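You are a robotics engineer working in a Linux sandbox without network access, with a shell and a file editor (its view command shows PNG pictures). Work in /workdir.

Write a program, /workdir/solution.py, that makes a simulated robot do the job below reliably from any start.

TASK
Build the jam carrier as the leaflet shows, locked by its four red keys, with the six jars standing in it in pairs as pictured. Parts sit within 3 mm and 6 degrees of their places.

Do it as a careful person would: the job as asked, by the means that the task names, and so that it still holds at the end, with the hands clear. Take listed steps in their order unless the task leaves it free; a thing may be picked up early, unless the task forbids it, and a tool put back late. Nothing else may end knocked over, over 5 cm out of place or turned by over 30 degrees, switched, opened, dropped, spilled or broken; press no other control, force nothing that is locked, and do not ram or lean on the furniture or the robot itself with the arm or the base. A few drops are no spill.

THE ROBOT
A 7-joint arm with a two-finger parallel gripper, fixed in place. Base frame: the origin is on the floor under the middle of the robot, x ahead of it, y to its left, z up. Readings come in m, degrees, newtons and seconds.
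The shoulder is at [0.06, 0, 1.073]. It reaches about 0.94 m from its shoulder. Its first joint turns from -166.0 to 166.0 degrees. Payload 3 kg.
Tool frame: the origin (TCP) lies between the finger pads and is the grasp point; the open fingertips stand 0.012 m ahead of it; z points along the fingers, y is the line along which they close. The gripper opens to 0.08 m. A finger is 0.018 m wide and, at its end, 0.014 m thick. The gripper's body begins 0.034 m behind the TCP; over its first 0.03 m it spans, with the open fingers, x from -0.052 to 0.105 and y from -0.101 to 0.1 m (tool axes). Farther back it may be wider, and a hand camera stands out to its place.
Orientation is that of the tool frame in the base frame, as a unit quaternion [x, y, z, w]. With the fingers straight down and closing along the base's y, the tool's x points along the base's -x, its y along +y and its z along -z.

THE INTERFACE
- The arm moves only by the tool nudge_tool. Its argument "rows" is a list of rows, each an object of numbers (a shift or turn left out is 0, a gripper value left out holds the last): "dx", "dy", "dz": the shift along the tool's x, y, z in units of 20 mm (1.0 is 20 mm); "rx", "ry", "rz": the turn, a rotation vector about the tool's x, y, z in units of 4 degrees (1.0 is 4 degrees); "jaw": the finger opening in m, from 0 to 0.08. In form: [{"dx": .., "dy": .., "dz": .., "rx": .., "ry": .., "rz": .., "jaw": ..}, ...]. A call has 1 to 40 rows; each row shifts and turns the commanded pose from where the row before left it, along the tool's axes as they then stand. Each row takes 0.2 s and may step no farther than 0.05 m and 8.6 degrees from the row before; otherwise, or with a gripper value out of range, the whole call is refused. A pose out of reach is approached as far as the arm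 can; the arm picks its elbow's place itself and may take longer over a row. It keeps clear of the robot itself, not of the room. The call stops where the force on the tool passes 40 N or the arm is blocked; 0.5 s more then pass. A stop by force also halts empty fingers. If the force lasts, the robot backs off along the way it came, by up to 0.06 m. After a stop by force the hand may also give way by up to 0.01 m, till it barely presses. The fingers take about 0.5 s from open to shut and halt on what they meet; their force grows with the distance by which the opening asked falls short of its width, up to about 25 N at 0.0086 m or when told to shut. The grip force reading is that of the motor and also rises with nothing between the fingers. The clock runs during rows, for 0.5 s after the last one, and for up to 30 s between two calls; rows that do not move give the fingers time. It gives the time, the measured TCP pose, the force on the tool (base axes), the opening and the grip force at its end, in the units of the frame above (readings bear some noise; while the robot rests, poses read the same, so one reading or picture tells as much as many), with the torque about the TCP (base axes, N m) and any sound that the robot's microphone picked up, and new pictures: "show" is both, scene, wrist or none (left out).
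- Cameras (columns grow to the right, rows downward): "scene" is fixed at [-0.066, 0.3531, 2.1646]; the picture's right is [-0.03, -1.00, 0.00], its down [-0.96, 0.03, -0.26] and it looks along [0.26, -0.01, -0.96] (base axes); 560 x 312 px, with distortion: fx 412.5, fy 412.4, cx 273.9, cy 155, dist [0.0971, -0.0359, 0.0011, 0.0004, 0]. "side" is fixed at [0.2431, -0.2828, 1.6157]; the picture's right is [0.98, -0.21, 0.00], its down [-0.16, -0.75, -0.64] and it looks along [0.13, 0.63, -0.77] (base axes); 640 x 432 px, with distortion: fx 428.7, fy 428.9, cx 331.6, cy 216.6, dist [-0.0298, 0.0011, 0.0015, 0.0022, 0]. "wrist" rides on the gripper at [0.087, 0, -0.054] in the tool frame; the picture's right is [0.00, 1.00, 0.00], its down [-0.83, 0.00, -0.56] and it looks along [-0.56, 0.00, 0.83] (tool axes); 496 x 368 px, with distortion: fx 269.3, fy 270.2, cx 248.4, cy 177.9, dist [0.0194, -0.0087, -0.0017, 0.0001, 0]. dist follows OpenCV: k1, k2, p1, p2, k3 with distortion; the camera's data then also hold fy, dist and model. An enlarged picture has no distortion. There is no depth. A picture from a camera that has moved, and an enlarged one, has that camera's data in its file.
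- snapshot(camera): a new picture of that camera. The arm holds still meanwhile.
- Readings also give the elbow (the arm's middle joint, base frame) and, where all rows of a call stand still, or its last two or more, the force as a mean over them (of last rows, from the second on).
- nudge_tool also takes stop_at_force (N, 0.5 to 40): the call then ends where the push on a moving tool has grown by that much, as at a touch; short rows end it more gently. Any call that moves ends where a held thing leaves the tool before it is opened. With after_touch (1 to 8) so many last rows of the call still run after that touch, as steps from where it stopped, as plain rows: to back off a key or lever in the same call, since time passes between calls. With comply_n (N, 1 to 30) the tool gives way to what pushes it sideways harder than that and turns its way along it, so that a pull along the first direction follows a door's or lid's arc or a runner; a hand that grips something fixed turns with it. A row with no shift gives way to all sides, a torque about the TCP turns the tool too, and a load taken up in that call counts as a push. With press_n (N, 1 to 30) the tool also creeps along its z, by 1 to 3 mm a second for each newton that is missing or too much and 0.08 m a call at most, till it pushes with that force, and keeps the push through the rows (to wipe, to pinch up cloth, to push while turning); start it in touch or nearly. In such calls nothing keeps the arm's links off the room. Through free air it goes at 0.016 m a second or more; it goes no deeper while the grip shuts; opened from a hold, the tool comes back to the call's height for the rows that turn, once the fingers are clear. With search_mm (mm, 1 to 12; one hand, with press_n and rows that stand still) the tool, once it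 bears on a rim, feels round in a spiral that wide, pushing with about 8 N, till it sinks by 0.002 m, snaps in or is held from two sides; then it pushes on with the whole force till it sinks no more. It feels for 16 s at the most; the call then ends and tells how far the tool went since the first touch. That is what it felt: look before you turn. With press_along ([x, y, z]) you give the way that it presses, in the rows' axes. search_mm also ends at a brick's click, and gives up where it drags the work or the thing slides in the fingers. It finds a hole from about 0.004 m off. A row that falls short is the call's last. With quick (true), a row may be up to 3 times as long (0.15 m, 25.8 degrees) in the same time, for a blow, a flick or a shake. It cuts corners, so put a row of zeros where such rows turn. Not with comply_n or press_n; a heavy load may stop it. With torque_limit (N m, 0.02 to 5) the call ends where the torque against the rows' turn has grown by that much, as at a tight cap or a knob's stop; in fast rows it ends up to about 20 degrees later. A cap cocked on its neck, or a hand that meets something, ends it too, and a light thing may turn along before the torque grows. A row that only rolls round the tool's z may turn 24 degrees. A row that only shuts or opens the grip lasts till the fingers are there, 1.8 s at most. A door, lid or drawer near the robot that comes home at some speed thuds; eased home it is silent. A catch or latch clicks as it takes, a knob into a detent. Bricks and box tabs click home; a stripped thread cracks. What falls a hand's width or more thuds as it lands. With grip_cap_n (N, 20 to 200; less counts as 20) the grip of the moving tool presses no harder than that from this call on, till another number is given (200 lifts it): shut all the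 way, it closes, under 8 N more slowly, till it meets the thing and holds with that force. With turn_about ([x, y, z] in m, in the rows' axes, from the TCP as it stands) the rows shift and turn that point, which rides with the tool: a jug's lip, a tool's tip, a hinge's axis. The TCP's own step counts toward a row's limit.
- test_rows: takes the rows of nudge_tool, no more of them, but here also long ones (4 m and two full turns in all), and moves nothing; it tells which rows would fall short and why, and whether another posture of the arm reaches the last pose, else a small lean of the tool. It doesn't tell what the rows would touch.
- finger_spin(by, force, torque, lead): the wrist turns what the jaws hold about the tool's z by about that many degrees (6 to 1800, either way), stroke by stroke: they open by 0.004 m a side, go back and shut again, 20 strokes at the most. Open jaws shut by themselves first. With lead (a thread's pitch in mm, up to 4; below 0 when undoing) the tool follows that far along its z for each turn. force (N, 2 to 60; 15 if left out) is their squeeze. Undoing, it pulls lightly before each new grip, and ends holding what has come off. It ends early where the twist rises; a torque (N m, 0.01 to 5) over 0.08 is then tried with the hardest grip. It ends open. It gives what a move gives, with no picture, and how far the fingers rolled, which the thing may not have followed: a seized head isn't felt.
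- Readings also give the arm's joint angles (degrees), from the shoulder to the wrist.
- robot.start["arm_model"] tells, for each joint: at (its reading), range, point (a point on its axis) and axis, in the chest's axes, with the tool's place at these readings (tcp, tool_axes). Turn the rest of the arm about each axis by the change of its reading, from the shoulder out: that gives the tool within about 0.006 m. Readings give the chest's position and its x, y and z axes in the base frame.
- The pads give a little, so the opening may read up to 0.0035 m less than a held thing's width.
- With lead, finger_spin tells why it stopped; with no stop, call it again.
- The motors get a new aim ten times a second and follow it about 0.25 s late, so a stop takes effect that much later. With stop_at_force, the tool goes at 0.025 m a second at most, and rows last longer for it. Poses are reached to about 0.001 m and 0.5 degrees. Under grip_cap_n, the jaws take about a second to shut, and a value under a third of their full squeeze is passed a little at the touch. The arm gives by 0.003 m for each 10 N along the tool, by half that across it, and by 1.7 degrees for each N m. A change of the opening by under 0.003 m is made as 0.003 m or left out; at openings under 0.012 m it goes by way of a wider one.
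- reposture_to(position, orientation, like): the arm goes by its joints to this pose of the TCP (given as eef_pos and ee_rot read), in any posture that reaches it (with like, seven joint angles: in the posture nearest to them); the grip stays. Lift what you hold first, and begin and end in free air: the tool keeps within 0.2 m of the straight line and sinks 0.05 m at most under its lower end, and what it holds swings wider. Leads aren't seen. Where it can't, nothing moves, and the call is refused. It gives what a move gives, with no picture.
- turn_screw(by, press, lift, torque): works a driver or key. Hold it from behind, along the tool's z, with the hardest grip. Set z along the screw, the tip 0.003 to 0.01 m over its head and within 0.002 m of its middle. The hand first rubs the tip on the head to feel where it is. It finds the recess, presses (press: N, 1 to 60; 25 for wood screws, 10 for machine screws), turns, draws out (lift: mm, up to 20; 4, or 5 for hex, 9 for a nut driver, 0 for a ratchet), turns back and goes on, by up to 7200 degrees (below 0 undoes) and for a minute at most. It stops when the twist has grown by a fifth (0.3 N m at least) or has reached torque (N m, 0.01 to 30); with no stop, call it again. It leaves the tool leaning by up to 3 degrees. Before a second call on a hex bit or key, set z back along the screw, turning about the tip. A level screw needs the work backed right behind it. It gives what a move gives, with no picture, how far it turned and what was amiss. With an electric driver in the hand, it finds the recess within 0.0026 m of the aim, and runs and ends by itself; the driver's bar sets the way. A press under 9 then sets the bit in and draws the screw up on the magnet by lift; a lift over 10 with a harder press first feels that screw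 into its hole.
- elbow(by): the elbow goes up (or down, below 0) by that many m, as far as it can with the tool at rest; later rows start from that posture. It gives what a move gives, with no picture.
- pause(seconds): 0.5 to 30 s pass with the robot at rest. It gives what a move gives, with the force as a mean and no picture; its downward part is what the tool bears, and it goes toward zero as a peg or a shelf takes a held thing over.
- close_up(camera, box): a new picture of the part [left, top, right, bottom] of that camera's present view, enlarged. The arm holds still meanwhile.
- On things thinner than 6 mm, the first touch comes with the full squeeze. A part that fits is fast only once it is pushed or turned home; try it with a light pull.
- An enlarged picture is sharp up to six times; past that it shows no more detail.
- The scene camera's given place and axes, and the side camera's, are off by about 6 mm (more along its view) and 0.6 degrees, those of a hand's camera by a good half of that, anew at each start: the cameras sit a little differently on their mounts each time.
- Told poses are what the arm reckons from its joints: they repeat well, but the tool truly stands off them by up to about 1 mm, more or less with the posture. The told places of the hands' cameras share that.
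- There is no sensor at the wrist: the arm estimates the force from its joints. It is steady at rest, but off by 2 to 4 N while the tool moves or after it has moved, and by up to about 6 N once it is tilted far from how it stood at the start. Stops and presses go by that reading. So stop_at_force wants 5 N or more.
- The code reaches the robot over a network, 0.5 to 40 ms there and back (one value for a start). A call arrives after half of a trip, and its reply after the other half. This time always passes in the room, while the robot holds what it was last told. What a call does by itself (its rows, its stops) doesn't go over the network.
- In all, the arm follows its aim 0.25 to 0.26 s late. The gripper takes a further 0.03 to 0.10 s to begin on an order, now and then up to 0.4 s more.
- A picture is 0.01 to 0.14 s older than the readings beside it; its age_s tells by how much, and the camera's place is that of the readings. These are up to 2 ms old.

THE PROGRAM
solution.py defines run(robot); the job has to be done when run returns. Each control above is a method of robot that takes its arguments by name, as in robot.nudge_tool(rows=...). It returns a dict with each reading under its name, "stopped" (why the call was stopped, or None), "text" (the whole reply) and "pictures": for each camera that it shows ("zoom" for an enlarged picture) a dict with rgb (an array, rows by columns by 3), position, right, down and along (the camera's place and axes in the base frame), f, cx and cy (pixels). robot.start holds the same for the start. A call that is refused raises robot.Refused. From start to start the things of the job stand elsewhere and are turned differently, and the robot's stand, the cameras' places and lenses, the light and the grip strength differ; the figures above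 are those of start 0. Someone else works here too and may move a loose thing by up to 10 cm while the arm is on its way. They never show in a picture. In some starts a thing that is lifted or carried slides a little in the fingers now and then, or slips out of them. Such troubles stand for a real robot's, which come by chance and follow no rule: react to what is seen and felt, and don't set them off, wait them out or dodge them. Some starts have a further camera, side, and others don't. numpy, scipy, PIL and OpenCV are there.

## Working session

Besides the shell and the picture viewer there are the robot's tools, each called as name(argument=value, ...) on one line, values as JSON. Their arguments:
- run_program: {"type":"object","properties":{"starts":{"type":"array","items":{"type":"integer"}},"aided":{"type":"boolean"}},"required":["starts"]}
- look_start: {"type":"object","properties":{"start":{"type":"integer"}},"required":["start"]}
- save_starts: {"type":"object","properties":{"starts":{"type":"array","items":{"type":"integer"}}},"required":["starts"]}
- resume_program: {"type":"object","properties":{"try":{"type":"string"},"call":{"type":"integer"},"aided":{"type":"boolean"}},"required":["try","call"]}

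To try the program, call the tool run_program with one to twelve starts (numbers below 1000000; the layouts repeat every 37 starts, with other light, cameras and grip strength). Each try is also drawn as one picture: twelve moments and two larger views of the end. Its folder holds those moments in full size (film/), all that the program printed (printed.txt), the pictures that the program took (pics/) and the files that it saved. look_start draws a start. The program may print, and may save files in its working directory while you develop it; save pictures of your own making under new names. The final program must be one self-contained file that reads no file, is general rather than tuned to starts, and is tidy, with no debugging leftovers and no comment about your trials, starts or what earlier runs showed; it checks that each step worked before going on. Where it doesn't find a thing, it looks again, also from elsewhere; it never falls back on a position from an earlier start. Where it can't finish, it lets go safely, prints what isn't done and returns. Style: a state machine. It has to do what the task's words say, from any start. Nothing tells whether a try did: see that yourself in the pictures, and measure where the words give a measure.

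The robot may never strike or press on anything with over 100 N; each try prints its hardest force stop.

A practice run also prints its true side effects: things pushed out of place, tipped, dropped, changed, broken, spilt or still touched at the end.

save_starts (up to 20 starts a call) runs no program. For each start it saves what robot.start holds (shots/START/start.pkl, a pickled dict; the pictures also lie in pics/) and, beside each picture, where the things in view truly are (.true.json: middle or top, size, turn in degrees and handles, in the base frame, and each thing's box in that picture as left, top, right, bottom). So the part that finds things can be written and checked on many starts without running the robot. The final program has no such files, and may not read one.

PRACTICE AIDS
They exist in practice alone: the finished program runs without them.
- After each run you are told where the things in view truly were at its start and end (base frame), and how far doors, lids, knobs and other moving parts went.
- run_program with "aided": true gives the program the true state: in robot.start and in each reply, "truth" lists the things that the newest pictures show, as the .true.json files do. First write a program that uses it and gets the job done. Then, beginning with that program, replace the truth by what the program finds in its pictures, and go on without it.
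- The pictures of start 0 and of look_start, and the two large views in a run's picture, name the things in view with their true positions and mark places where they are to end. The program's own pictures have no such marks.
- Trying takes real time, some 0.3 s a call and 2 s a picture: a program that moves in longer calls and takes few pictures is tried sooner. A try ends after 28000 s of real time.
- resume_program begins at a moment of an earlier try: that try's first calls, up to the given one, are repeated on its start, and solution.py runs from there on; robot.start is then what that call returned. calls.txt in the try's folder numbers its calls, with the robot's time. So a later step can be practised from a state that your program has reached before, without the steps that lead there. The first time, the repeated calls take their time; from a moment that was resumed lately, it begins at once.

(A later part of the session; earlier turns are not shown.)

```bash
cd /workdir && cat src/b_vision.py
```

```text
# ---------------------------------------------------------------- pictures

# Ranges of hue (degrees) and saturation in the plane of log(red / green) and log(blue / green), the table being grey.
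HUES = dict(wood=[(-81, -47, 0.2, 0.9)], brown=[(-52, -22, 0.17, 0.7)], green=[(-168, -124, 0.22, 9)],
            red=[(-14, 10, 0.45, 9)], purple=[(30, 74, 0.22, 9)], yellow=[(-98, -73, 0.36, 9), (-80, -50, 0.8, 9)])


def ramp(value, width):
    return np.clip(0.5 + value / width, 0, 1)


class Picture:
    """A picture without distortion, with the camera's pose and the hand's parts that are in front."""

    def __init__(self, data, tool, mount, in_front=(), grey=(0, 0)):
        rgb = np.ascontiguousarray(data['rgb'])
        self.f = np.array([data['f'], data.get('fy', data['f'])], float)
        self.c = np.array([data['cx'], data['cy']], float)
        self.size = np.array(rgb.shape[1::-1])
        if np.any(data.get('dist', 0)):
            K = np.array([[self.f[0], 0, self.c[0]], [0, self.f[1], self.c[1]], [0, 0, 1]])
            maps = cv2.initUndistortRectifyMap(K, np.array(data['dist'], float), None, K, rgb.shape[1::-1], cv2.CV_32F)
            rgb = cv2.remap(rgb, *maps, cv2.INTER_CUBIC, borderMode=cv2.BORDER_REPLICATE)
        self.rgb = cv2.GaussianBlur(rgb.astype(np.float32), (0, 0), 0.6)
        self.tool, self.camera = tool, tool @ mount
        self.in_front, self.grey = list(in_front), grey
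        self.maps = {}

    def project(self, points):
        v = (points - self.camera[:3, 3]) @ self.camera[:3, :3]
        return v[..., :2] / np.maximum(v[..., 2:], 1.0) * self.f + self.c

    def shows(self, pixels, border=2):
        return ((pixels > border) & (pixels < self.size - 1 - border)).all(-1)

    def ray(self, pixels):
        return unit(np.concatenate([(pixels - self.c) / self.f, np.ones(np.shape(pixels)[:-1] + (1,))], -1)
                    @ self.camera[:3, :3].T)

    def chroma(self):
        light = np.log(cv2.GaussianBlur(self.rgb, (0, 0), 0.6).clip(0) + 6)
        return light[..., [0, 2]] - light[..., [1]] - np.float32(self.grey)

    def colour(self, name):
        """How much each pixel is of that colour, from 0 to 1."""
        if name not in self.maps:
            chroma = self.chroma()
            hue, saturation = heading(chroma.transpose(2, 0, 1)), np.linalg.norm(chroma, axis=2)
            light = self.rgb.max(2)
            if name == 'paper':
                share = ramp(0.2 - saturation, 0.08) * ramp(light / np.median(light[saturation < 0.1]) - 1.17, 0.12)
            else:
                share = np.max([ramp(np.minimum(hue - low, high - hue), 6)
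                                * ramp(np.minimum(saturation - least, most - saturation), 0.1)
                                for low, high, least, most in HUES[name]], 0)
            self.maps[name] = share.astype(np.float32)
        return self.maps[name]

    def coloured(self, shape, T, colour, others):
        """For each point of a shape that should be in plain view, how much it is of that colour."""
        points, eye = apply(T, shape.skin), self.camera[:3, 3]
        points = points[(((shape.normals @ T[:3, :3].T) * unit(eye - points)).sum(1) > 0.3) & self.shows(self.project(points), 6)]
        points = points[~hidden_by(others + self.in_front, points, eye)]
        return sample(self.colour(colour), self.project(points)) if len(points) else np.empty(0)

    def silhouette(self, bodies, grow=0):
        mask = np.zeros(self.size[::-1], np.uint8)
        for shape, T in bodies:
            for prism in shape.prisms:
                low, high = (self.project(apply(T, prism.lift(prism.a, h))) for h in (prism.low, prism.high))
                ahead = prism.following
                faces = [low[prism.outer], high[prism.outer]] + list(np.stack([low, low[ahead], high[ahead], high], 1))
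                for face in faces:
                    cv2.fillPoly(mask, [np.clip(face * 8, -8e4, 8e4).astype(np.int32)], 1, shift=3)
        return cv2.dilate(mask, np.ones((2 * grow + 1,) * 2, np.uint8)) > 0

    def edge_distance(self, colour):
        """For each of eight directions, how many pixels it is to the nearest such edge beside that colour."""
        if ('edges', colour) not in self.maps:
            light = np.log(cv2.GaussianBlur(self.rgb, (0, 0), 0.8).clip(0) + 25) * 1000
            gu, gv = cv2.Sobel(light, -1, 1, 0), cv2.Sobel(light, -1, 0, 1)
            best = np.hypot(gu, gv).argmax(2)[..., None]
            gu, gv = (np.take_along_axis(g, best, 2)[..., 0] for g in (gu, gv))
            edge = cv2.Canny(gu.astype(np.int16), gv.astype(np.int16), 130, 260, L2gradient=True) > 0
            if colour is not None:
                edge &= cv2.dilate(self.colour(colour), np.ones((5, 5))) > 0.4
            turn = np.degrees(np.arctan2(gv, gu))
            self.maps['edges', colour] = np.stack([
                cv2.distanceTransform((~(edge & (np.abs(wrap(turn - 22.5 * k, 180)) < 26))).astype(np.uint8),
                                      cv2.DIST_L2, 3) for k in range(8)]).clip(0, 255).round().astype(np.uint8)
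        return self.maps['edges', colour]


def sample(image, pixels):
    flat = pixels.reshape(-1, 2).astype(np.float32)
    padded = np.resize(flat, (-(-len(flat) // 1000), 1000, 2))
    values = cv2.remap(image, padded, None, cv2.INTER_LINEAR, borderMode=cv2.BORDER_REPLICATE)
    return values.reshape((-1,) + image.shape[2:])[:len(flat)].reshape(pixels.shape[:-1] + image.shape[2:])


class Edges:
    """The points on a shape's edges that a picture should show."""

    def __init__(self, picture, shape, T, others=(), spacing=4.0):
        self.picture = picture
        eye = apply(inv(T), picture.camera[:3, 3])
        rim = shape.rim
        view = unit(eye - rim[:, :3])
        first, second = (view * rim[:, 6:9]).sum(1), (view * rim[:, 9:12]).sum(1)
        outline = (first > 0) != (second > 0)
        keep = outline | ((first > 0) & (second > 0) & (rim[:, 12] == 0))
        keep &= picture.shows(picture.project(apply(T, rim[:, :3])), 4)
        rim, outline = rim[keep], outline[keep]
        points = apply(T, rim[:, :3])
        step = picture.project(apply(T, rim[:, :3] + rim[:, 3:6] * shape.pitch)) - picture.project(points)
        run = np.floor(np.cumsum(np.minimum(np.linalg.norm(step, axis=1), spacing)) / spacing)
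        keep = np.diff(run, prepend=-1) > 0
        keep[keep] = ~shape.hides(rim[keep, :3] + 0.2 * (rim[keep, 6:9] + rim[keep, 9:12]), eye)
        rim, outline, points, step = rim[keep], outline[keep], points[keep], step[keep]
        pixels = picture.project(points)
        normal = unit(step[:, ::-1] * (1, -1))
        outward = picture.project(apply(T, rim[:, :3] + rim[:, 6:9] + rim[:, 9:12])) - pixels
        normal *= np.where((normal * outward).sum(1) < 0, -1, 1)[:, None]
        depth = np.linalg.norm(points - picture.camera[:3, 3], axis=1)
        keep = np.ones(len(points), bool)
        for side in (-2.5, 2.5):
            beside = picture.camera[:3, 3] + picture.ray(pixels + side * normal) * (depth - 1.5)[:, None]
            keep &= ~hidden_by(list(others) + picture.in_front, beside, picture.camera[:3, 3])
        self.local, self.outline = rim[keep, :3], outline[keep]
        self.pixels, self.normal, self.scale = pixels[keep], normal[keep], picture.f[0] / depth[keep]
        self.count = int(keep.sum())

    def read(self, colour=None, reach=2.0):
        """Reads the contrast along a short line across each point."""
        half = int(np.clip(reach * np.median(self.scale), 4, 30))
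        self.offsets = np.arange(-half - 1, half + 1.1, 0.5)
        line = self.pixels[:, None] + self.normal[:, None] * self.offsets[:, None]
        along = self.normal[:, None, ::-1] * (1, -1)
        profile = sum(sample(self.picture.rgb, line + k * along) for k in (-1.2, 0, 1.2)) / 3
        self.change = change = np.linalg.norm(profile[:, 4:] - profile[:, :-4], axis=2)
        contrast = change / (np.linalg.norm(profile[:, 4:] + profile[:, :-4], axis=2) / 2 + 40)
        self.offsets, line = self.offsets[2:-2], line[:, 2:-2]
        self.strength = contrast ** 2 / (contrast ** 2 + 0.06 ** 2) * self.picture.shows(line)
        if colour is not None:
            own = self.picture.colour(colour)
            self.strength *= 0.25 + 0.75 * np.maximum(sample(own, line - 1.5 * self.normal[:, None]),
                                                      sample(own, line - 3.0 * self.normal[:, None]))
        self.strength[:, [0, -1]] = 0
        self.strength[:, 1:-1] *= (change[:, 1:-1] >= change[:, :-2]) & (change[:, 1:-1] > change[:, 2:])
        return self

    def predicted(self, T):
        return ((self.picture.project(apply(T, self.local)) - self.pixels) * self.normal).sum(1)

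    def match(self, predicted, spread):
        """The offset of the likeliest edge near each predicted offset, and how much it counts."""
        miss = (self.offsets - predicted[:, None]) / (spread * np.hypot(self.scale, 1.5))[:, None]
        merit = self.strength * np.exp(-0.5 * miss ** 2)
        rows, best = np.arange(self.count), np.clip(merit.argmax(1), 1, len(self.offsets) - 2)
        a, b, c = (self.change[rows, best + k] for k in (-1, 0, 1))
        return self.offsets[best] + 0.25 * np.clip((a - c) / np.minimum(a - 2 * b + c, -1e-6), -1, 1), merit[rows, best]

    def nearness(self, poses, colour, blur):
        """For each pose, how well the points lie on like edges of the picture."""
        pixels = self.picture.project(self.local @ poses[:, :3, :3].transpose(0, 2, 1) + poses[:, None, :3, 3])
        u, v = np.clip(pixels + 0.5, 0, self.picture.size - 1).astype(int).transpose(2, 0, 1)
        direction = np.round(heading(self.normal.T) / 22.5).astype(int) % 8
        distance = self.picture.edge_distance(colour)[direction, v, u] / np.hypot(blur * self.scale, 0.9)
        return (np.exp(-0.5 * distance ** 2) * np.where(self.outline, 1.0, 0.5)).sum(1)


def slopes(predict, size=6):
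    base = predict(np.zeros(size))
    return base, np.stack([(predict(0.01 * e) - base) / 0.01 for e in np.eye(size)], 1)


class Fit:
    """A shape's pose from its edges in some pictures.

    The first guess is trusted to within `slack`: three shifts and three turns in the axes of `frame`.
    `support` tells what share of the outline was found, `doubt` how uncertain the pose still is.
    """

    def __init__(self, shape, guess, pictures, slack, frame=None, others=(), colour=None):
        self.shape, self.pictures, self.others, self.colour = shape, pictures, others, colour
        self.frame = guess @ shift(*shape.middle) if frame is None else frame
        self.within = inv(self.frame) @ guess
        self.slack = np.array(slack, float)
        self.six = np.zeros(6)
        self.support, self.seen, self.doubt = 0.0, 0, self.slack
        self._scan()
        for spreads in ((1.0, 0.8, 0.6), (0.6, 0.45, 0.45)):
            edges = [e.read(colour) for e in self._edges(4.0)]
            for spread in spreads if edges else ():
                self._refine(edges, spread)

    @property
    def pose(self):
        return self._at(self.six)

    def _at(self, six):
        return self.frame @ motion(six) @ self.within

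    def _edges(self, spacing):
        edges = [Edges(p, self.shape, self.pose, self.others, spacing) for p in self.pictures]
        return [e for e in edges if e.count > 3]

    def _scan(self):
        """Tries many poses within the slack, in ever smaller clouds round the best."""
        random = np.random.default_rng(0)
        lever = np.r_[1, 1, 1, np.full(3, np.radians(self.shape.radius))]
        width = np.max(self.slack * lever)
        leaders = np.zeros((1, 6))
        while width > 0.6:
            edges = self._edges(4.0)
            total = sum(e.count for e in edges)
            if not edges:
                return
            if total > 240:
                edges = self._edges(total / 50)
            count = 2000 if len(leaders) == 1 else 900
            cloud = random.normal(size=(count, 6)) * np.minimum(self.slack, width / lever)
            trials = np.vstack([leaders, np.resize(leaders, (count, 6)) + cloud])
            width /= 3
            poses = self._at(trials)
            score = sum(e.nearness(poses, self.colour, width) for e in edges) / sum(e.count for e in edges)
            score -= 0.004 * ((trials / self.slack) ** 2).sum(1)
            leaders = []
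            while len(leaders) < 20 and score.max() > -np.inf:
                leaders.append(trials[score.argmax()])
                score[np.linalg.norm((trials - leaders[-1]) * lever, axis=1) < 1.5 * width] = -np.inf
            self.six = leaders[0]

    def _refine(self, edges, spread):
        H, g = np.diag(self.slack ** -2.0), -self.six / self.slack ** 2
        merits = []
        for e in edges:
            predicted, J = slopes(lambda d: e.predicted(self._at(self.six + d)))
            found, merit = e.match(predicted, spread)
            weight = merit / (0.8 ** 2 + (0.5 * e.scale) ** 2)
            H, g = H + J.T @ (J * weight[:, None]), g + J.T @ (weight * (found - predicted))
            merits.append(merit[e.outline])
        self.six = self.six + np.linalg.solve(H, g)
        merits = np.concatenate(merits)
        self.support, self.seen = merits.sum() / max(len(merits), 1), len(merits)
        self.doubt = np.sqrt(np.diag(np.linalg.inv(H)))


class Search:
    """Looks for a shape of some colour anywhere on a round patch of the table.

    `known` lists the things found so far as shape, pose and colour: what they cover tells nothing.
    """

    def __init__(self, pictures, colour, known, middle, radius):
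        self.pictures, self.colour, self.middle, self.radius = pictures, colour, np.asarray(middle, float), radius
        self.known = [(shape, T) for shape, T, _ in known]
        self.random = np.random.default_rng(0)
        self.evidence = []
        for p in pictures:
            own = p.colour(colour)
            blind = p.silhouette(p.in_front + [(s, T) for s, T, c in known if c in (colour, 'paper')], 2)
            blind |= p.silhouette(self.known) & (own < 0.5)
            blind[[0, -1]] = blind[:, [0, -1]] = True
            self.evidence.append((2 * own - 1) * ~blind)

    def _seeds(self, heights):
        """For each height over the table, a place where the colour shows if it is that high; none if it shows nowhere."""
        rays = [(p.camera[:3, 3], p.ray(np.argwhere(evidence > 0.3)[:, ::-1])) for p, evidence in zip(self.pictures, self.evidence)]
        rays = np.vstack([np.c_[np.broadcast_to(eye, ways.shape), ways][ways[:, 2] < -0.05] for eye, ways in rays])

        def at(rows, height):
            return rows[:, :3] + rows[:, 3:] * ((self.middle[2] + height - rows[:, 2]) / rows[:, 5])[:, None]

        rays = rays[np.linalg.norm(at(rays, heights.mean()) - self.middle, axis=1) < self.radius]
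        return at(self.random.choice(rays, len(heights)), heights) if len(rays) else []

    def _overlap(self, points, normals, trials):
        """For each trial pose: the area in the colour less the area outside it."""
        turns, places = trials[:, :3, :3].transpose(0, 2, 1).astype(np.float32), trials[:, :3, 3].astype(np.float32)
        points, normals = points.astype(np.float32) @ turns + places[:, None], normals.astype(np.float32) @ turns
        score = np.zeros(len(trials))
        for p, evidence in zip(self.pictures, self.evidence):
            facing = (normals @ unit(p.camera[:3, 3] - places)[..., None])[..., 0].clip(0)
            score += (sample(evidence, p.project(points)) * facing).sum(1)
        possible = (np.linalg.norm((places - self.middle)[:, :2], axis=1) < self.radius) & (points[..., 2].min(1) > self.middle[2] - 3)
        return np.where(possible, score, -np.inf)

    def guesses(self, shape, rest, period, most, tumbled):
        """The likeliest poses of the shape resting so on the table or, if tumbled, tilted from that and lying on anything."""
        random, count = self.random, 4000 if tumbled else 1500
        chosen = random.permutation(len(shape.skin))[:150]
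        points, normals = shape.skin[chosen] - shape.middle, shape.normals[chosen]
        seeds = self._seeds(apply(rest, shape.middle)[2] + tumbled * random.exponential(30, count))
        if not len(seeds):
            return []
        trials = motion(np.c_[seeds, np.zeros((count, 2)), random.uniform(0, period, count)])
        trials = trials @ motion(tumbled * random.normal(size=(count, 6)) * (0, 0, 0, 20, 20, 0)) @ pose(rest[:3, :3])
        for share in (0.3, 0.2, 0.15, 0.1, 0.08, 0.05, 0.04, 0.02) if tumbled else (0.3, 0.15, 0.08, 0.04, 0.02):
            width, angle = share * shape.radius, np.degrees(share)
            leaders = self._distinct(trials, self._overlap(points, normals, trials), 0.8 * width, shape.radius, 6 * most + 6)
            if not len(leaders):
                return []
            steps = motion(random.normal(size=(count // 3, 6)) * random.uniform(0.2, 1, (count // 3, 1))
                           * (width, width, tumbled * width, 2 * tumbled * angle, 2 * tumbled * angle, angle))
            trials = np.resize(leaders, steps.shape)
            trials[:, :3, :3], trials[:, :3, 3] = steps[:, :3, :3] @ trials[:, :3, :3], trials[:, :3, 3] + steps[:, :3, 3]
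            trials = np.vstack([leaders, trials])
        leaders = self._distinct(trials, self._overlap(points, normals, trials), 0.3 * shape.radius, shape.radius, most)
        return [T @ shift(*-shape.middle) for T in leaders]

    @staticmethod
    def _distinct(trials, score, gap, lever, most):
        score, best = score.copy(), []
        while len(best) < most and score.max() > -np.inf:
            best.append(trials[score.argmax()])
            score[np.linalg.norm((trials - best[-1]) * np.r_[np.full(3, 0.7 * lever), 1], axis=(1, 2)) < gap] = -np.inf
        return np.array(best)

    def fill(self, shape, T):
        """How well the colour fills the shape's picture and ends at its outline."""
        inside, outside = [], []
        for p, evidence in zip(self.pictures, self.evidence):
            mask = p.silhouette([(shape, T)]).astype(np.uint8)
            inside.append(evidence[cv2.erode(mask, np.ones((3, 3))) > 0])
            outside.append(evidence[cv2.dilate(mask, np.ones((9, 9))) > cv2.dilate(mask, np.ones((3, 3)))])
        inside, outside = np.concatenate(inside), np.concatenate(outside)
        return (inside > 0).sum() / ((inside != 0).sum() + 20) - (outside > 0).sum() / ((outside != 0).sum() + 20)

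    def best(self, shape, rests, period, most, tumbled=False):
        """Fits of the likeliest poses; each has a `merit` from 0 to 1."""
        loose = 2 + 0.04 * shape.radius
        turn = min(np.degrees(loose / shape.radius), 8)
        slack = (loose, loose, loose, 8, 8, turn) if tumbled else (loose, loose, 0.5, 0.2, 0.2, turn)
        fits = []
        for guess in [g for rest in rests for g in self.guesses(shape, rest, period, most, tumbled)]:
            fit = Fit(shape, guess, self.pictures, slack, shift(*apply(guess, shape.middle)), self.known, self.colour)
            fit.merit = (fit.support + self.fill(shape, fit.pose)) / 2
            fits.append(fit)
        return fits
```

```bash
cd /workdir && cat src/c_arm.py src/d_world.py
```

```text
# ---------------------------------------------------------------- the arm

DOWN = pose(np.diag([-1.0, 1.0, -1.0]))
CAMERA = shift(86.7, 0, -53.8) @ spin(Y, -34.2) @ spin(Z, 90)


class Trouble(Exception):
    """A step has not gone as it should; `lost` is a thing that has to be found again."""

    def __init__(self, message, lost=None):
        super().__init__(message)
        self.lost = lost


class Kinematics:
    def __init__(self, start):
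        model = start['arm_model']
        chest = pose(np.array(start['chest axes']).T, np.array(start['chest position']) * 1000)
        self.at, self.range = np.array(model['at']), np.array(model['range'])
        self.points = apply(chest, np.array(model['point']) * 1000)
        self.axes = unit(np.array(model['axis']) @ chest[:3, :3].T)
        self.tool = chest @ pose(Rotation.from_matrix(np.array(model['tool_axes']).T).as_matrix(), np.array(model['tcp']) * 1000)
        self.shoulder = self.points[0]

    def forward(self, q):
        """For rows of joint angles: the tool's poses, and the points and axes of the joints."""
        turns = Rotation.from_rotvec((np.radians(q - self.at)[..., None] * self.axes).reshape(-1, 3))
        links = np.tile(np.eye(4), (len(q), 7, 1, 1))
        links[..., :3, :3] = turns.as_matrix().reshape(len(q), 7, 3, 3)
        links[..., :3, 3] = self.points - (links[..., :3, :3] @ self.points[..., None])[..., 0]
        for k in range(1, 7):
            links[:, k] = links[:, k - 1] @ links[:, k]
        points = (links[..., :3, :3] @ self.points[..., None])[..., 0] + links[..., :3, 3]
        return links[:, 6] @ self.tool, points, (links[..., :3, :3] @ self.axes[..., None])[..., 0]

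    def solve(self, poses):
        """Joint angles for some tool poses, and the degrees each has to spare (below 0: out of reach).

        The elbow stays up unless a joint comes near its limit.
        """
        poses = np.array(poses)
        q, spare = self.settle(poses, self._guess(poses, 0.0))
        for swivel in (30.0, -30.0, 55.0, -55.0):
            tight = np.flatnonzero((spare < 12) & (q[:, 3] > 42))
            if len(tight):
                other, more = self.settle(poses[tight], self._guess(poses[tight], swivel))
                more -= abs(swivel) / 20
                better = more > spare[tight]
                q[tight[better]], spare[tight[better]] = other[better], more[better]
        return q, spare

    def _guess(self, poses, swivel):
        wrist = poses[:, :3, 3] - 200 * poses[:, :3, 2] - self.shoulder
        q = np.tile([0.0, 15, swivel, 110, 0, 55, 0], (len(poses), 1))
        q[:, 0] = heading(wrist.T) - swivel
        twist = self.forward(q)[0][:, :3, :3].transpose(0, 2, 1) @ poses[:, :3, :3]
        roll = np.degrees(np.arctan2(twist[:, 1, 0] - twist[:, 0, 1], twist[:, 0, 0] + twist[:, 1, 1]))
        q[:, 6] = roll * np.sign(self.axes[6] @ self.tool[:3, 2])
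        return q

    def settle(self, poses, q):
        """Like solve, but from given joint angles and keeping the elbow's swivel."""
        poses, q = np.array(poses), np.array(q, float)
        swivel, middle = q[:, 2].copy(), self.range[6].mean()
        for _ in range(24):
            tool, points, axes = self.forward(q)
            turn = Rotation.from_matrix(poses[:, :3, :3] @ tool[:, :3, :3].transpose(0, 2, 1)).as_rotvec()
            error = np.c_[(poses - tool)[:, :3, 3] / 300, turn, np.radians(swivel - q[:, 2])]
            J = np.concatenate([np.cross(axes, tool[:, None, :3, 3] - points) / 300, axes,
                                np.broadcast_to(np.eye(7)[2][:, None], (len(q), 7, 1))], 2)
            step = np.degrees(np.linalg.solve(J @ J.transpose(0, 2, 1) + 1e-3 * np.eye(7), J @ error[..., None])[..., 0])
            q += step * np.minimum(1, 25 / np.abs(step).max(1, keepdims=True).clip(1e-9))
            q[:, 3] = q[:, 3].clip(28, 179)
        q[:, 4], q[:, 6] = wrap(q[:, 4]), middle + wrap(q[:, 6] - middle)
        spare = np.minimum(q - self.range[:, 0], self.range[:, 1] - q).min(1)
        spare = np.minimum(spare, q[:, 3] - 30)
        return q, np.where(np.abs(error[:, :6]).max(1) < 0.003, spare, -99.0)


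@functools.lru_cache
def hand_blocks(gap):
    """The hand as boxes: their frames in the tool's frame, and their half sizes."""
    def block(x0, x1, y0, y1, z0, z1):
        return shift((x0 + x1) / 2, (y0 + y1) / 2, (z0 + z1) / 2), np.array([x1 - x0, y1 - y0, z1 - z0]) / 2

    blocks = [block(-21, 21, -102, 102, -50, -34), block(-30, 30, -102, 102, -102, -50),
              block(-52, -28, -19, 19, -87, -45), block(-45, 45, -45, 45, -240, -102), block(-35, 35, -95, 0, -175, -110),
              block(-12, 12, 0, 102, -118, -102), (CAMERA @ shift(0, 0, -6), np.array([14.0, 14.0, 16.0])),
              (shift(56, 0, -79) @ spin(Y, -22), np.array([38.0, 8.0, 8.0]))]
    for turn in (spin(Z, 0), spin(Z, 180)):
        for x, y0, y1, z0, z1 in ((9, 0, 14, -7, 12), (10.5, 6, 21, -16, -7), (10.5, 11, 27, -34, -16)):
            frame, half = block(-x, x, gap / 2 + y0, gap / 2 + y1, z0, z1)
            blocks.append((turn @ frame, half))
    return np.array([frame for frame, _ in blocks]), np.array([half for _, half in blocks])


def box_distance(points, half):
    d = np.abs(points) - half
    return np.linalg.norm(d.clip(0), axis=-1) + d.max(-1).clip(None, 0)


class Obstacles:
    """The table and the things on it, to be kept clear of."""
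    FAR = 30.0

    def __init__(self, bodies, table):
        self.table = table
        points = np.vstack([np.empty((0, 3))] + [apply(T, shape.cloud) for shape, T in bodies])
        self.points = points[points[:, 2] > table + 4].astype(np.float32)

    def clearance(self, tool, gap, load=None):
        """How near the hand, and a load given as shape and pose in the hand, comes to anything."""
        frames, halves = hand_blocks(round(gap))
        if load is not None:
            shape, within = load
            frames = np.vstack([frames, [within @ shift(*shape.middle)]])
            halves = np.vstack([halves, (shape.high - shape.low) / 2])
        frames = tool @ frames
        extents = (np.abs(frames[:, :3, :3]) @ halves[..., None])[..., 0]
        lows, highs = frames[:, :3, 3] - extents, frames[:, :3, 3] + extents
        least = min(self.FAR, lows[:, 2].min() - self.table)
        points = self._within(self.points, lows.min(0) - least, highs.max(0) + least) if least > 0 else []
        for frame, half, low, high in zip(frames, halves, lows, highs) if len(points) else ():
            near = self._within(points, low - max(least, 0), high + max(least, 0))
            if len(near):
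                least = min(least, box_distance(apply(inv(frame), near), half).min())
        return least

    def arm_clearance(self, joints):
        """How near the wrist and the forearm come to anything."""
        balls = np.linspace(joints[5], joints[3], 6)[:4]
        near = self._within(self.points, balls.min(0) - 100, balls.max(0) + 100)
        least = np.linalg.norm(near[::3, None] - balls, axis=2).min() if len(near) else np.inf
        return min(least, balls[:, 2].min() - self.table) - 70

    @staticmethod
    def _within(points, low, high):
        for k in (2, 0, 1):
            points = points[(points[:, k] > low[k]) & (points[:, k] < high[k])]
        return points


class Arm:
    """Moves the tool through poses and takes pictures."""

    def __init__(self, robot):
        self.robot = robot
        self.kinematics = Kinematics(robot.start)
        self.mount, self.grey = CAMERA, (0.0, 0.0)
        self._read(robot.start)
        self.aim, self.drift, self.jaw = self.tool, 0.5, self.gap

    def _read(self, reply):
        self.tool = pose(Rotation.from_quat(reply['ee_rot']).as_matrix(), np.array(reply['eef_pos']) * 1000)
        self.joints, self.gap = np.array(reply['joint angles']), reply['finger_gap'] * 1000
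        self.force, self.stopped = np.array(reply['wrist_force']), reply['stopped']
        return reply

    def _row(self, step):
        row = dict(zip(('dx', 'dy', 'dz', 'rx', 'ry', 'rz'), (six_of(step) / (20, 20, 20, 4, 4, 4)).tolist()))
        return dict(row, jaw=float(np.clip(self.jaw, 0, 80)) / 1000)

    def move(self, *poses, speed=200.0, feel=None, free=True):
        """Goes straight from pose to pose; tells whether it got to the end.

        With `feel` it stops at a push of so many newtons. `free` says that nothing should bear on the tool.
        """
        path = [self.aim]
        for goal in poses:
            start = path[-1]
            distance, angle = apart(start, goal)
            count = int(max(distance / speed, angle / min(38.0, 0.5 * speed + 3)) * 5) + 1
            path += [between(start, goal, (k + 1) / count) for k in range(count)]
        options = {} if feel is None else dict(stop_at_force=float(feel))
        for first in range(0, len(path) - 1, 40):
            part = path[first:first + 41]
            self._read(self.robot.nudge_tool(rows=[self._row(inv(a) @ b) for a, b in zip(part, part[1:])], **options))
            self.aim = part[-1]
            distance, angle = apart(self.aim, self.tool)
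            if self.stopped or distance > 12 or angle > 5:
                self.aim, self.drift = self.tool, 0.5
                return False
        if free and poses:
            trust = 1.0 if apart(self.aim, self.tool)[0] > 2.5 else self.drift ** 2 / (self.drift ** 2 + 0.3 ** 2)
            self.aim = between(self.aim, self.tool, trust)
            self.drift = 0.3 if trust == 1.0 else max(self.drift * np.sqrt(1 - trust), 0.13)
        return True

    def follow(self, ascent, sweep, descent):
        """Goes along a route. Its middle part is given by joint angles, which are kept to where the posture matters."""
        across = list(self.kinematics.forward(sweep[1:])[0])
        change = np.abs(sweep[-1] - sweep[0])
        if change[2] < 25 and np.abs(sweep[:, 4]).max() < 75:
            return self.move(*ascent, *across[-1::-2][::-1], *descent)
        stops = np.linspace(0, len(across), int(np.max(change / (35, 35, 40, 50, 80, 70, 130))) + 2).round().astype(int)
        if not self.move(*ascent):
            return False
        done = 0
        for stop in stops[1:]:
            if self._repose(across[stop - 1], sweep[stop]):
                done = stop
            if self.stopped:
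                return False
        return self.move(*across[done:], *descent)

    def _repose(self, T, joints):
        """Goes to a pose by the joints; tells whether the robot has taken that order."""
        try:
            self._read(self.robot.reposture_to(position=(T[:3, 3] / 1000).tolist(), like=joints.tolist(),
                                               orientation=Rotation.from_matrix(T[:3, :3]).as_quat().tolist()))
        except self.robot.Refused:
            return False
        self.aim, self.drift = self.tool, 0.5
        return True

    def open(self, gap):
        self.jaw = gap
        self._read(self.robot.nudge_tool(rows=[self._row(np.eye(4))]))

    def picture(self, points=None, most=5.0):
        """A picture from the hand camera, enlarged as far as it still shows these points."""
        whole = self.robot.start['pictures']['wrist']
        size = np.array(whole['rgb'].shape[1::-1])
        data = None
        if points is not None:
            seen = apply(inv(self.tool @ self.mount), points)
            pixels = np.clip(seen[:, :2] / seen[:, 2:].clip(1) * whole['f'] + (whole['cx'], whole['cy']), 0, size)
            share = max(np.max((np.ptp(pixels, axis=0) + 16) / size), 1 / most)
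            if share < 0.8:
                corner = np.clip((pixels.min(0) + pixels.max(0) - share * size) / 2, 0, size - share * size)
                window = np.r_[corner, corner + share * size].tolist()
                data = self.robot.close_up(camera='wrist', box=window)['pictures']['zoom']
        if data is None:
            data = self.robot.snapshot(camera='wrist')['pictures']['wrist']
        return Picture(data, self.tool, self.mount, fingers(self.tool, self.gap), self.grey)


# ---------------------------------------------------------------- the things

UPRIGHT = np.eye(4)
BOTH_WAYS = (UPRIGHT, spin(Z, 180))


def grasp(x, z, lean=0.0, back=0.0):
    """The tool's pose on a part, closing along the part's y. A positive lean lifts the camera."""
    return shift(x, 0, z) @ DOWN @ spin(Y, lean) @ shift(0, 0, -back)


def resting(shape, turn):
    """The pose of a shape that lies on the table, turned so."""
    return shifted(turn, -apply(turn, shape.corners)[:, 2].min() * Z)


# A grasp with its cost and the width of what it grips; the planner adds the part's turn and the goal that suit it.
Hold = collections.namedtuple('Hold', 'cost pose width turn goal', defaults=(0, 0))
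JAW_ROOM = 14


class Kind:
    """A sort of thing: how it looks, the grasps that build it in and the hand's span round it.

    `rests` are the ways it can be put down, the handiest first; `regrips` are further grasps to turn it from one to another.
    """

    def __init__(self, name, shape, colour, count=1, grasps=(), regrips=(), rests=(), period=180, sight=None, span=(0, 0)):
        self.name, self.shape, self.colour, self.count, self.sight = name, shape, colour, count, sight or shape
        self.grasps, self.regrips, self.period = list(grasps), list(regrips), period
        self.rests = [UPRIGHT] + [resting(shape, turn) for turn in rests]
        self.reach = np.array([(x, y, 0) for x in (-1, 0, 1) for y in (-1, 0, 1)]) * np.r_[span, 0]
        self.turns = [spin(Z, a) for a in range(0, 360, max(period, 10))]


ON_EDGE, ON_FACE, ON_HEAD = spin(Y, 90), spin(X, 90), spin(X, 180)
KEY_GRASPS = [Hold(cost, grasp(x, z, lean), 16) for cost, x, z, lean in (
    (0, -5, 34, 0), (0.3, -6, 35, -20), (0.5, -8, 38, -41), (0.5, -10, 38, -38), (1, -10.5, 38, -42), (1, 0, 41, 0),
    (1, 3, 35, 25), (1.5, 8, 37, 45), (1, -10, 33, -60), (1, -8, 30, -75), (1.5, -7, 30, -90), (2, 10, 33, 60), (2, 7, 30, 90))]
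KEY_REGRIPS = [Hold(hold.cost + 1, spin(Z, 90) @ hold.pose, 16) for hold in KEY_GRASPS + [
    Hold(cost, grasp(x, z, lean), 16) for cost, x, z, lean in ((2, -9.5, 8, -118), (3, 9.5, 7, 143), (2, 0, 8, 180))]]
JAR_GRASPS = [Hold(abs(lean) / 15, grasp(0, 72, lean, abs(lean) / 20), 45) for lean in (0, 8, 15, -15, 22, 30, -30, 45, -45)]
JAR_REGRIPS = [Hold(2 + abs(abs(lean) - 50) / 20, grasp(0, z, lean, 5), 52)
               for z, lean in ((47, 45), (47, -45), (45, 60), (45, -60), (45, 75), (25, 135), (25, -135))]
END_GRASPS = [Hold(abs(lean) / 8, grasp(0, 152, lean), 10) for lean in (0, 10, -10, 20, -20, 30, -30, 45, -45, 60, -60)]
END_REGRIPS = [Hold(8 + abs(lean) / 20, spin(Z, 90) @ grasp(0, 146, lean, back), 60)
               for lean, back in ((20, 0), (-20, 0), (35, 0), (-35, 0), (50, 0), (-50, 0), (50, 14), (-50, 14), (70, 10.5), (-70, 10.5))]


def plate(name, shape, colour, count, grasps):
    """A kind of thin plate. One that lies flat is taken by its edges, stood on end in the rack and then taken by its faces."""
    _, half, height = shape.high
    faces = [Hold(3, grasp(x, height - 5, lean), 2 * half) for x in (0, 15, -15) for lean in (45, -45, 30, -30)]
    edges = [Hold(4 + abs(lean) / 30, shift(0, 0, height / 2) @ inv(ON_FACE) @ grasp(10, up - half, lean), height)
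             for lean, up in ((0, 13), (10, 14.4), (-10, 14.4), (25, 15.7), (-25, 15.7), (40, 16), (-40, 16))]
    return Kind(name, shape, colour, count, [Hold(cost, hold, 2 * half) for cost, hold in grasps], faces + edges, [ON_EDGE, ON_FACE])


CARRIER_FLOOR = Kind('floor', FLOOR, 'wood', 1, [Hold(0, grasp(x, 20) @ turn, 48) for x in (-111, 111) for turn in BOTH_WAYS])
CARRIER_END = Kind('end', END, 'wood', 2, END_GRASPS, END_REGRIPS, [ON_FACE])
CARRIER_SIDE = plate('side', SIDE, 'green', 2, [(abs(x + 33) / 20 + abs(lean) / 8, grasp(x, 38, lean))
                                                for x in (-33, -10, 15) for lean in (0, 15, -15)])
LONG_DIVIDER = plate('long divider', LONG, 'wood', 1, [(abs(x - 22) / 4, grasp(x, 35)) for x in (20, 22, 24)])
SHORT_DIVIDER = plate('short divider', SHORT, 'wood', 2, [(0, grasp(x, 39, lean)) for x in (35, 38, 41) for lean in (38, 42, 46, 50)])
HANDLE_BAR = Kind('bar', BAR, 'wood', 1, [Hold(abs(lean + 18) / 10, grasp(-20, 15, lean, abs(lean) / 10), 20)
                                          for lean in (-18, -10, 0, 15, 30)], span=(55, 105))
HANDLE_BAR.turns += [turn @ resting(BAR, ON_HEAD) for turn in BOTH_WAYS]
RED_KEY = Kind('key', KEY, 'red', 4, KEY_GRASPS, KEY_REGRIPS, [ON_EDGE, ON_FACE, ON_HEAD], span=(50, 50))
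JARS = [Kind(name + ' jar', JAR, colour, 2, JAR_GRASPS, JAR_REGRIPS, [ON_EDGE, ON_HEAD], period=1, sight=LID)
        for name, colour in (('damson', 'purple'), ('quince', 'yellow'), ('tomato', 'red'))]
RACK_OF_ENDS = Kind('rack of the ends', END_RACK, 'brown')
RACK_OF_SIDES = Kind('rack of the sides', SIDE_RACK, 'brown')
KEY_BLOCK = Kind('key block', BLOCK, 'wood')
STANDING_LEAFLET = Kind('leaflet', LEAFLET, 'paper', period=360)
KINDS = [CARRIER_FLOOR, RACK_OF_SIDES, RACK_OF_ENDS, *JARS, KEY_BLOCK, HANDLE_BAR, STANDING_LEAFLET, RED_KEY]
RACKED = {RACK_OF_ENDS: [(CARRIER_END, 0, -25), (CARRIER_END, 0, 25)],
          RACK_OF_SIDES: [(CARRIER_SIDE, 0, 20), (CARRIER_SIDE, 0, 60), (LONG_DIVIDER, 0, -20),
                          (SHORT_DIVIDER, -71, -60), (SHORT_DIVIDER, 71, -60)]}
SLOTS = {CARRIER_SIDE: (20, 60), LONG_DIVIDER: (-20, -60), SHORT_DIVIDER: (-20, -60)}


class Thing:
    """`seat` is the pose in the carrier, once the thing is built in."""

    def __init__(self, kind, T):
        self.kind, self.shape, self.pose, self.seat = kind, kind.shape, T, None

    @property
    def middle(self):
        return apply(self.pose, self.shape.middle)

    @property
    def corners(self):
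        return apply(self.pose, self.shape.corners)

    @property
    def stance(self):
        """The number of the rest that the thing is in; one more than there are if it is tilted."""
        likeness = [max(self.pose[2, :3] @ (rest @ turn)[2, :3] for turn in self.kind.turns) for rest in self.kind.rests]
        return int(np.argmax(likeness + [0.98]))

    @property
    def sight(self):
        """The part of the shape by which the thing is best seen."""
        return self.kind.sight if self.pose[2, 2] > 0.9 else self.shape

    @property
    def level_frame(self):
        """A frame at the thing's middle with z up and x along the thing."""
        along = self.pose[:3, 0] if abs(self.pose[2, 0]) < 0.7 else self.pose[:3, 2]
        return shift(*self.middle) @ spin(Z, heading(along))


class World:
    """What is known of the things on the table."""

    def __init__(self, table):
        self.table, self.things = table, []
        self.floor = self.outline = None

    def of(self, kind):
        return [t for t in self.things if t.kind is kind]

    def built(self):
        return [t for t in self.things if t.seat is not None]

    def bodies(self, *but):
        return [(t.shape, t.pose) for t in self.things if t not in but]

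    def known(self, *but):
        return [(t.shape, t.pose, t.kind.colour) for t in self.things if t not in but]

    def obstacles(self, *but):
        return Obstacles(self.bodies(*but), self.table)

    def add(self, kind, T):
        thing = Thing(kind, T)
        self.things.append(thing)
        self.things += [Thing(part, T @ shift(x, y, 8)) for part, x, y in RACKED.get(kind, ())]
        if kind is CARRIER_FLOOR:
            self.floor, thing.seat = thing, UPRIGHT
        return thing

    def place_carrier(self, T):
        for thing in self.built():
            thing.pose = T @ thing.seat

    def inside(self, points):
        """How far each point is within the part of the table that is known to be there."""
        return -(points[..., :2] @ self.outline[:, :2].T + self.outline[:, 2]).max(-1)


def calibrate(pictures, floor):
    """The hand camera's true mount and the floor's pose: roughly from the floor's edges, then with the finger pads' too."""
    still = copy.copy(pictures[0])
    still.rgb, still.maps, still.tool, still.in_front = np.median([p.rgb for p in pictures], 0), {}, UPRIGHT, []
    slack, best = np.array([4, 4, 7, 0.4, 0.4, 0.4, 20, 20, 20, 0.01, 0.01, 10]), np.zeros(12)

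    def placed(picture, x):
        picture.camera = picture.tool @ CAMERA @ motion(x[:6])
        return UPRIGHT if picture is still else floor @ motion(x[6:])

    def misses(x):
        return np.concatenate([x / slack] + [weight * (edges.predicted(placed(edges.picture, x)) - found)
                                             for edges, found, weight in sightings])

    for used, loose in ((pictures, 5), (pictures + [still], 2)):
        sightings = []
        for picture in used:
            shape, spacing, weight = (PADS, 2.0, 3) if picture is still else (FLOOR, 4.0, 1)
            fit = Fit(shape, placed(picture, best), [picture], (loose, loose, 5, 0.3, 0.3, loose / 5))
            if fit.support > 0.4 and fit.seen > 20:
                edges = Edges(picture, shape, fit.pose, spacing=spacing).read()
                found, merit = edges.match(np.zeros(edges.count), 0.5)
                sightings.append((edges, found, np.sqrt(merit * weight)))
        for _ in range(4):
            miss, J = slopes(lambda d: misses(best + d), 12)
            best = best - np.linalg.lstsq(J, miss, rcond=None)[0]
    if len(sightings) < 5 or sightings[-1][0].picture is not still or misses(best).std() > 0.7:
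        raise Trouble('the pictures of the floor do not agree')
    return CAMERA @ motion(best[:6]), floor @ motion(best[6:])


def table_grey(pictures):
    """The colour cast of the camera, from the grey table that fills most of its view."""
    chroma = np.vstack([p.chroma()[::4, ::4].reshape(-1, 2) + p.grey for p in pictures])
    grey = np.zeros(2)
    for reach in (0.2, 0.1, 0.06):
        grey = np.median(chroma[np.linalg.norm(chroma - grey, axis=1) < reach], 0)
    return tuple(grey)


def recognise(kind, pictures, known, middle, radius, fallen=False):
    """The likeliest pose of a thing of that kind on a patch of the table, or None."""
    def search(shape, colour, where=middle, reach=radius, least=0.45):
        rests = kind.rests if fallen or kind is RED_KEY else kind.rests[:1]
        patch, fits = Search(pictures, colour, known, where, reach), []
        for most, tumbled in [(2, False), (4, False), (8, False)] + [(4, True)] * fallen:
            if not any(fit.merit > least + 0.15 + 0.2 * tumbled for fit in fits):
                for fit in patch.best(shape, rests, kind.period if len(rests) == 1 else 360, most, tumbled):
                    fit.merit -= 0.06 * tumbled
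                    fits += [fit] * bool(fit.support > least / 2)
        best = max(fits, key=lambda fit: fit.merit, default=None)
        return best.pose if best and best.merit > least else None

    if kind is RACK_OF_ENDS:
        return search(RACKED_ENDS, 'wood')
    if kind is RACK_OF_SIDES:
        plate = search(RACK_PLATE, 'brown', least=0.1)
        sides = None if plate is None else search(RACKED_SIDES, 'green', plate[:3, 3], 120, 0.3)
        return None if sides is None else min(sides, sides @ shift(0, 80) @ spin(Z, 180), key=lambda T: apart(T, plate)[0])
    return search(kind.shape, kind.colour, least=0.2 if kind in JARS else 0.45)
```

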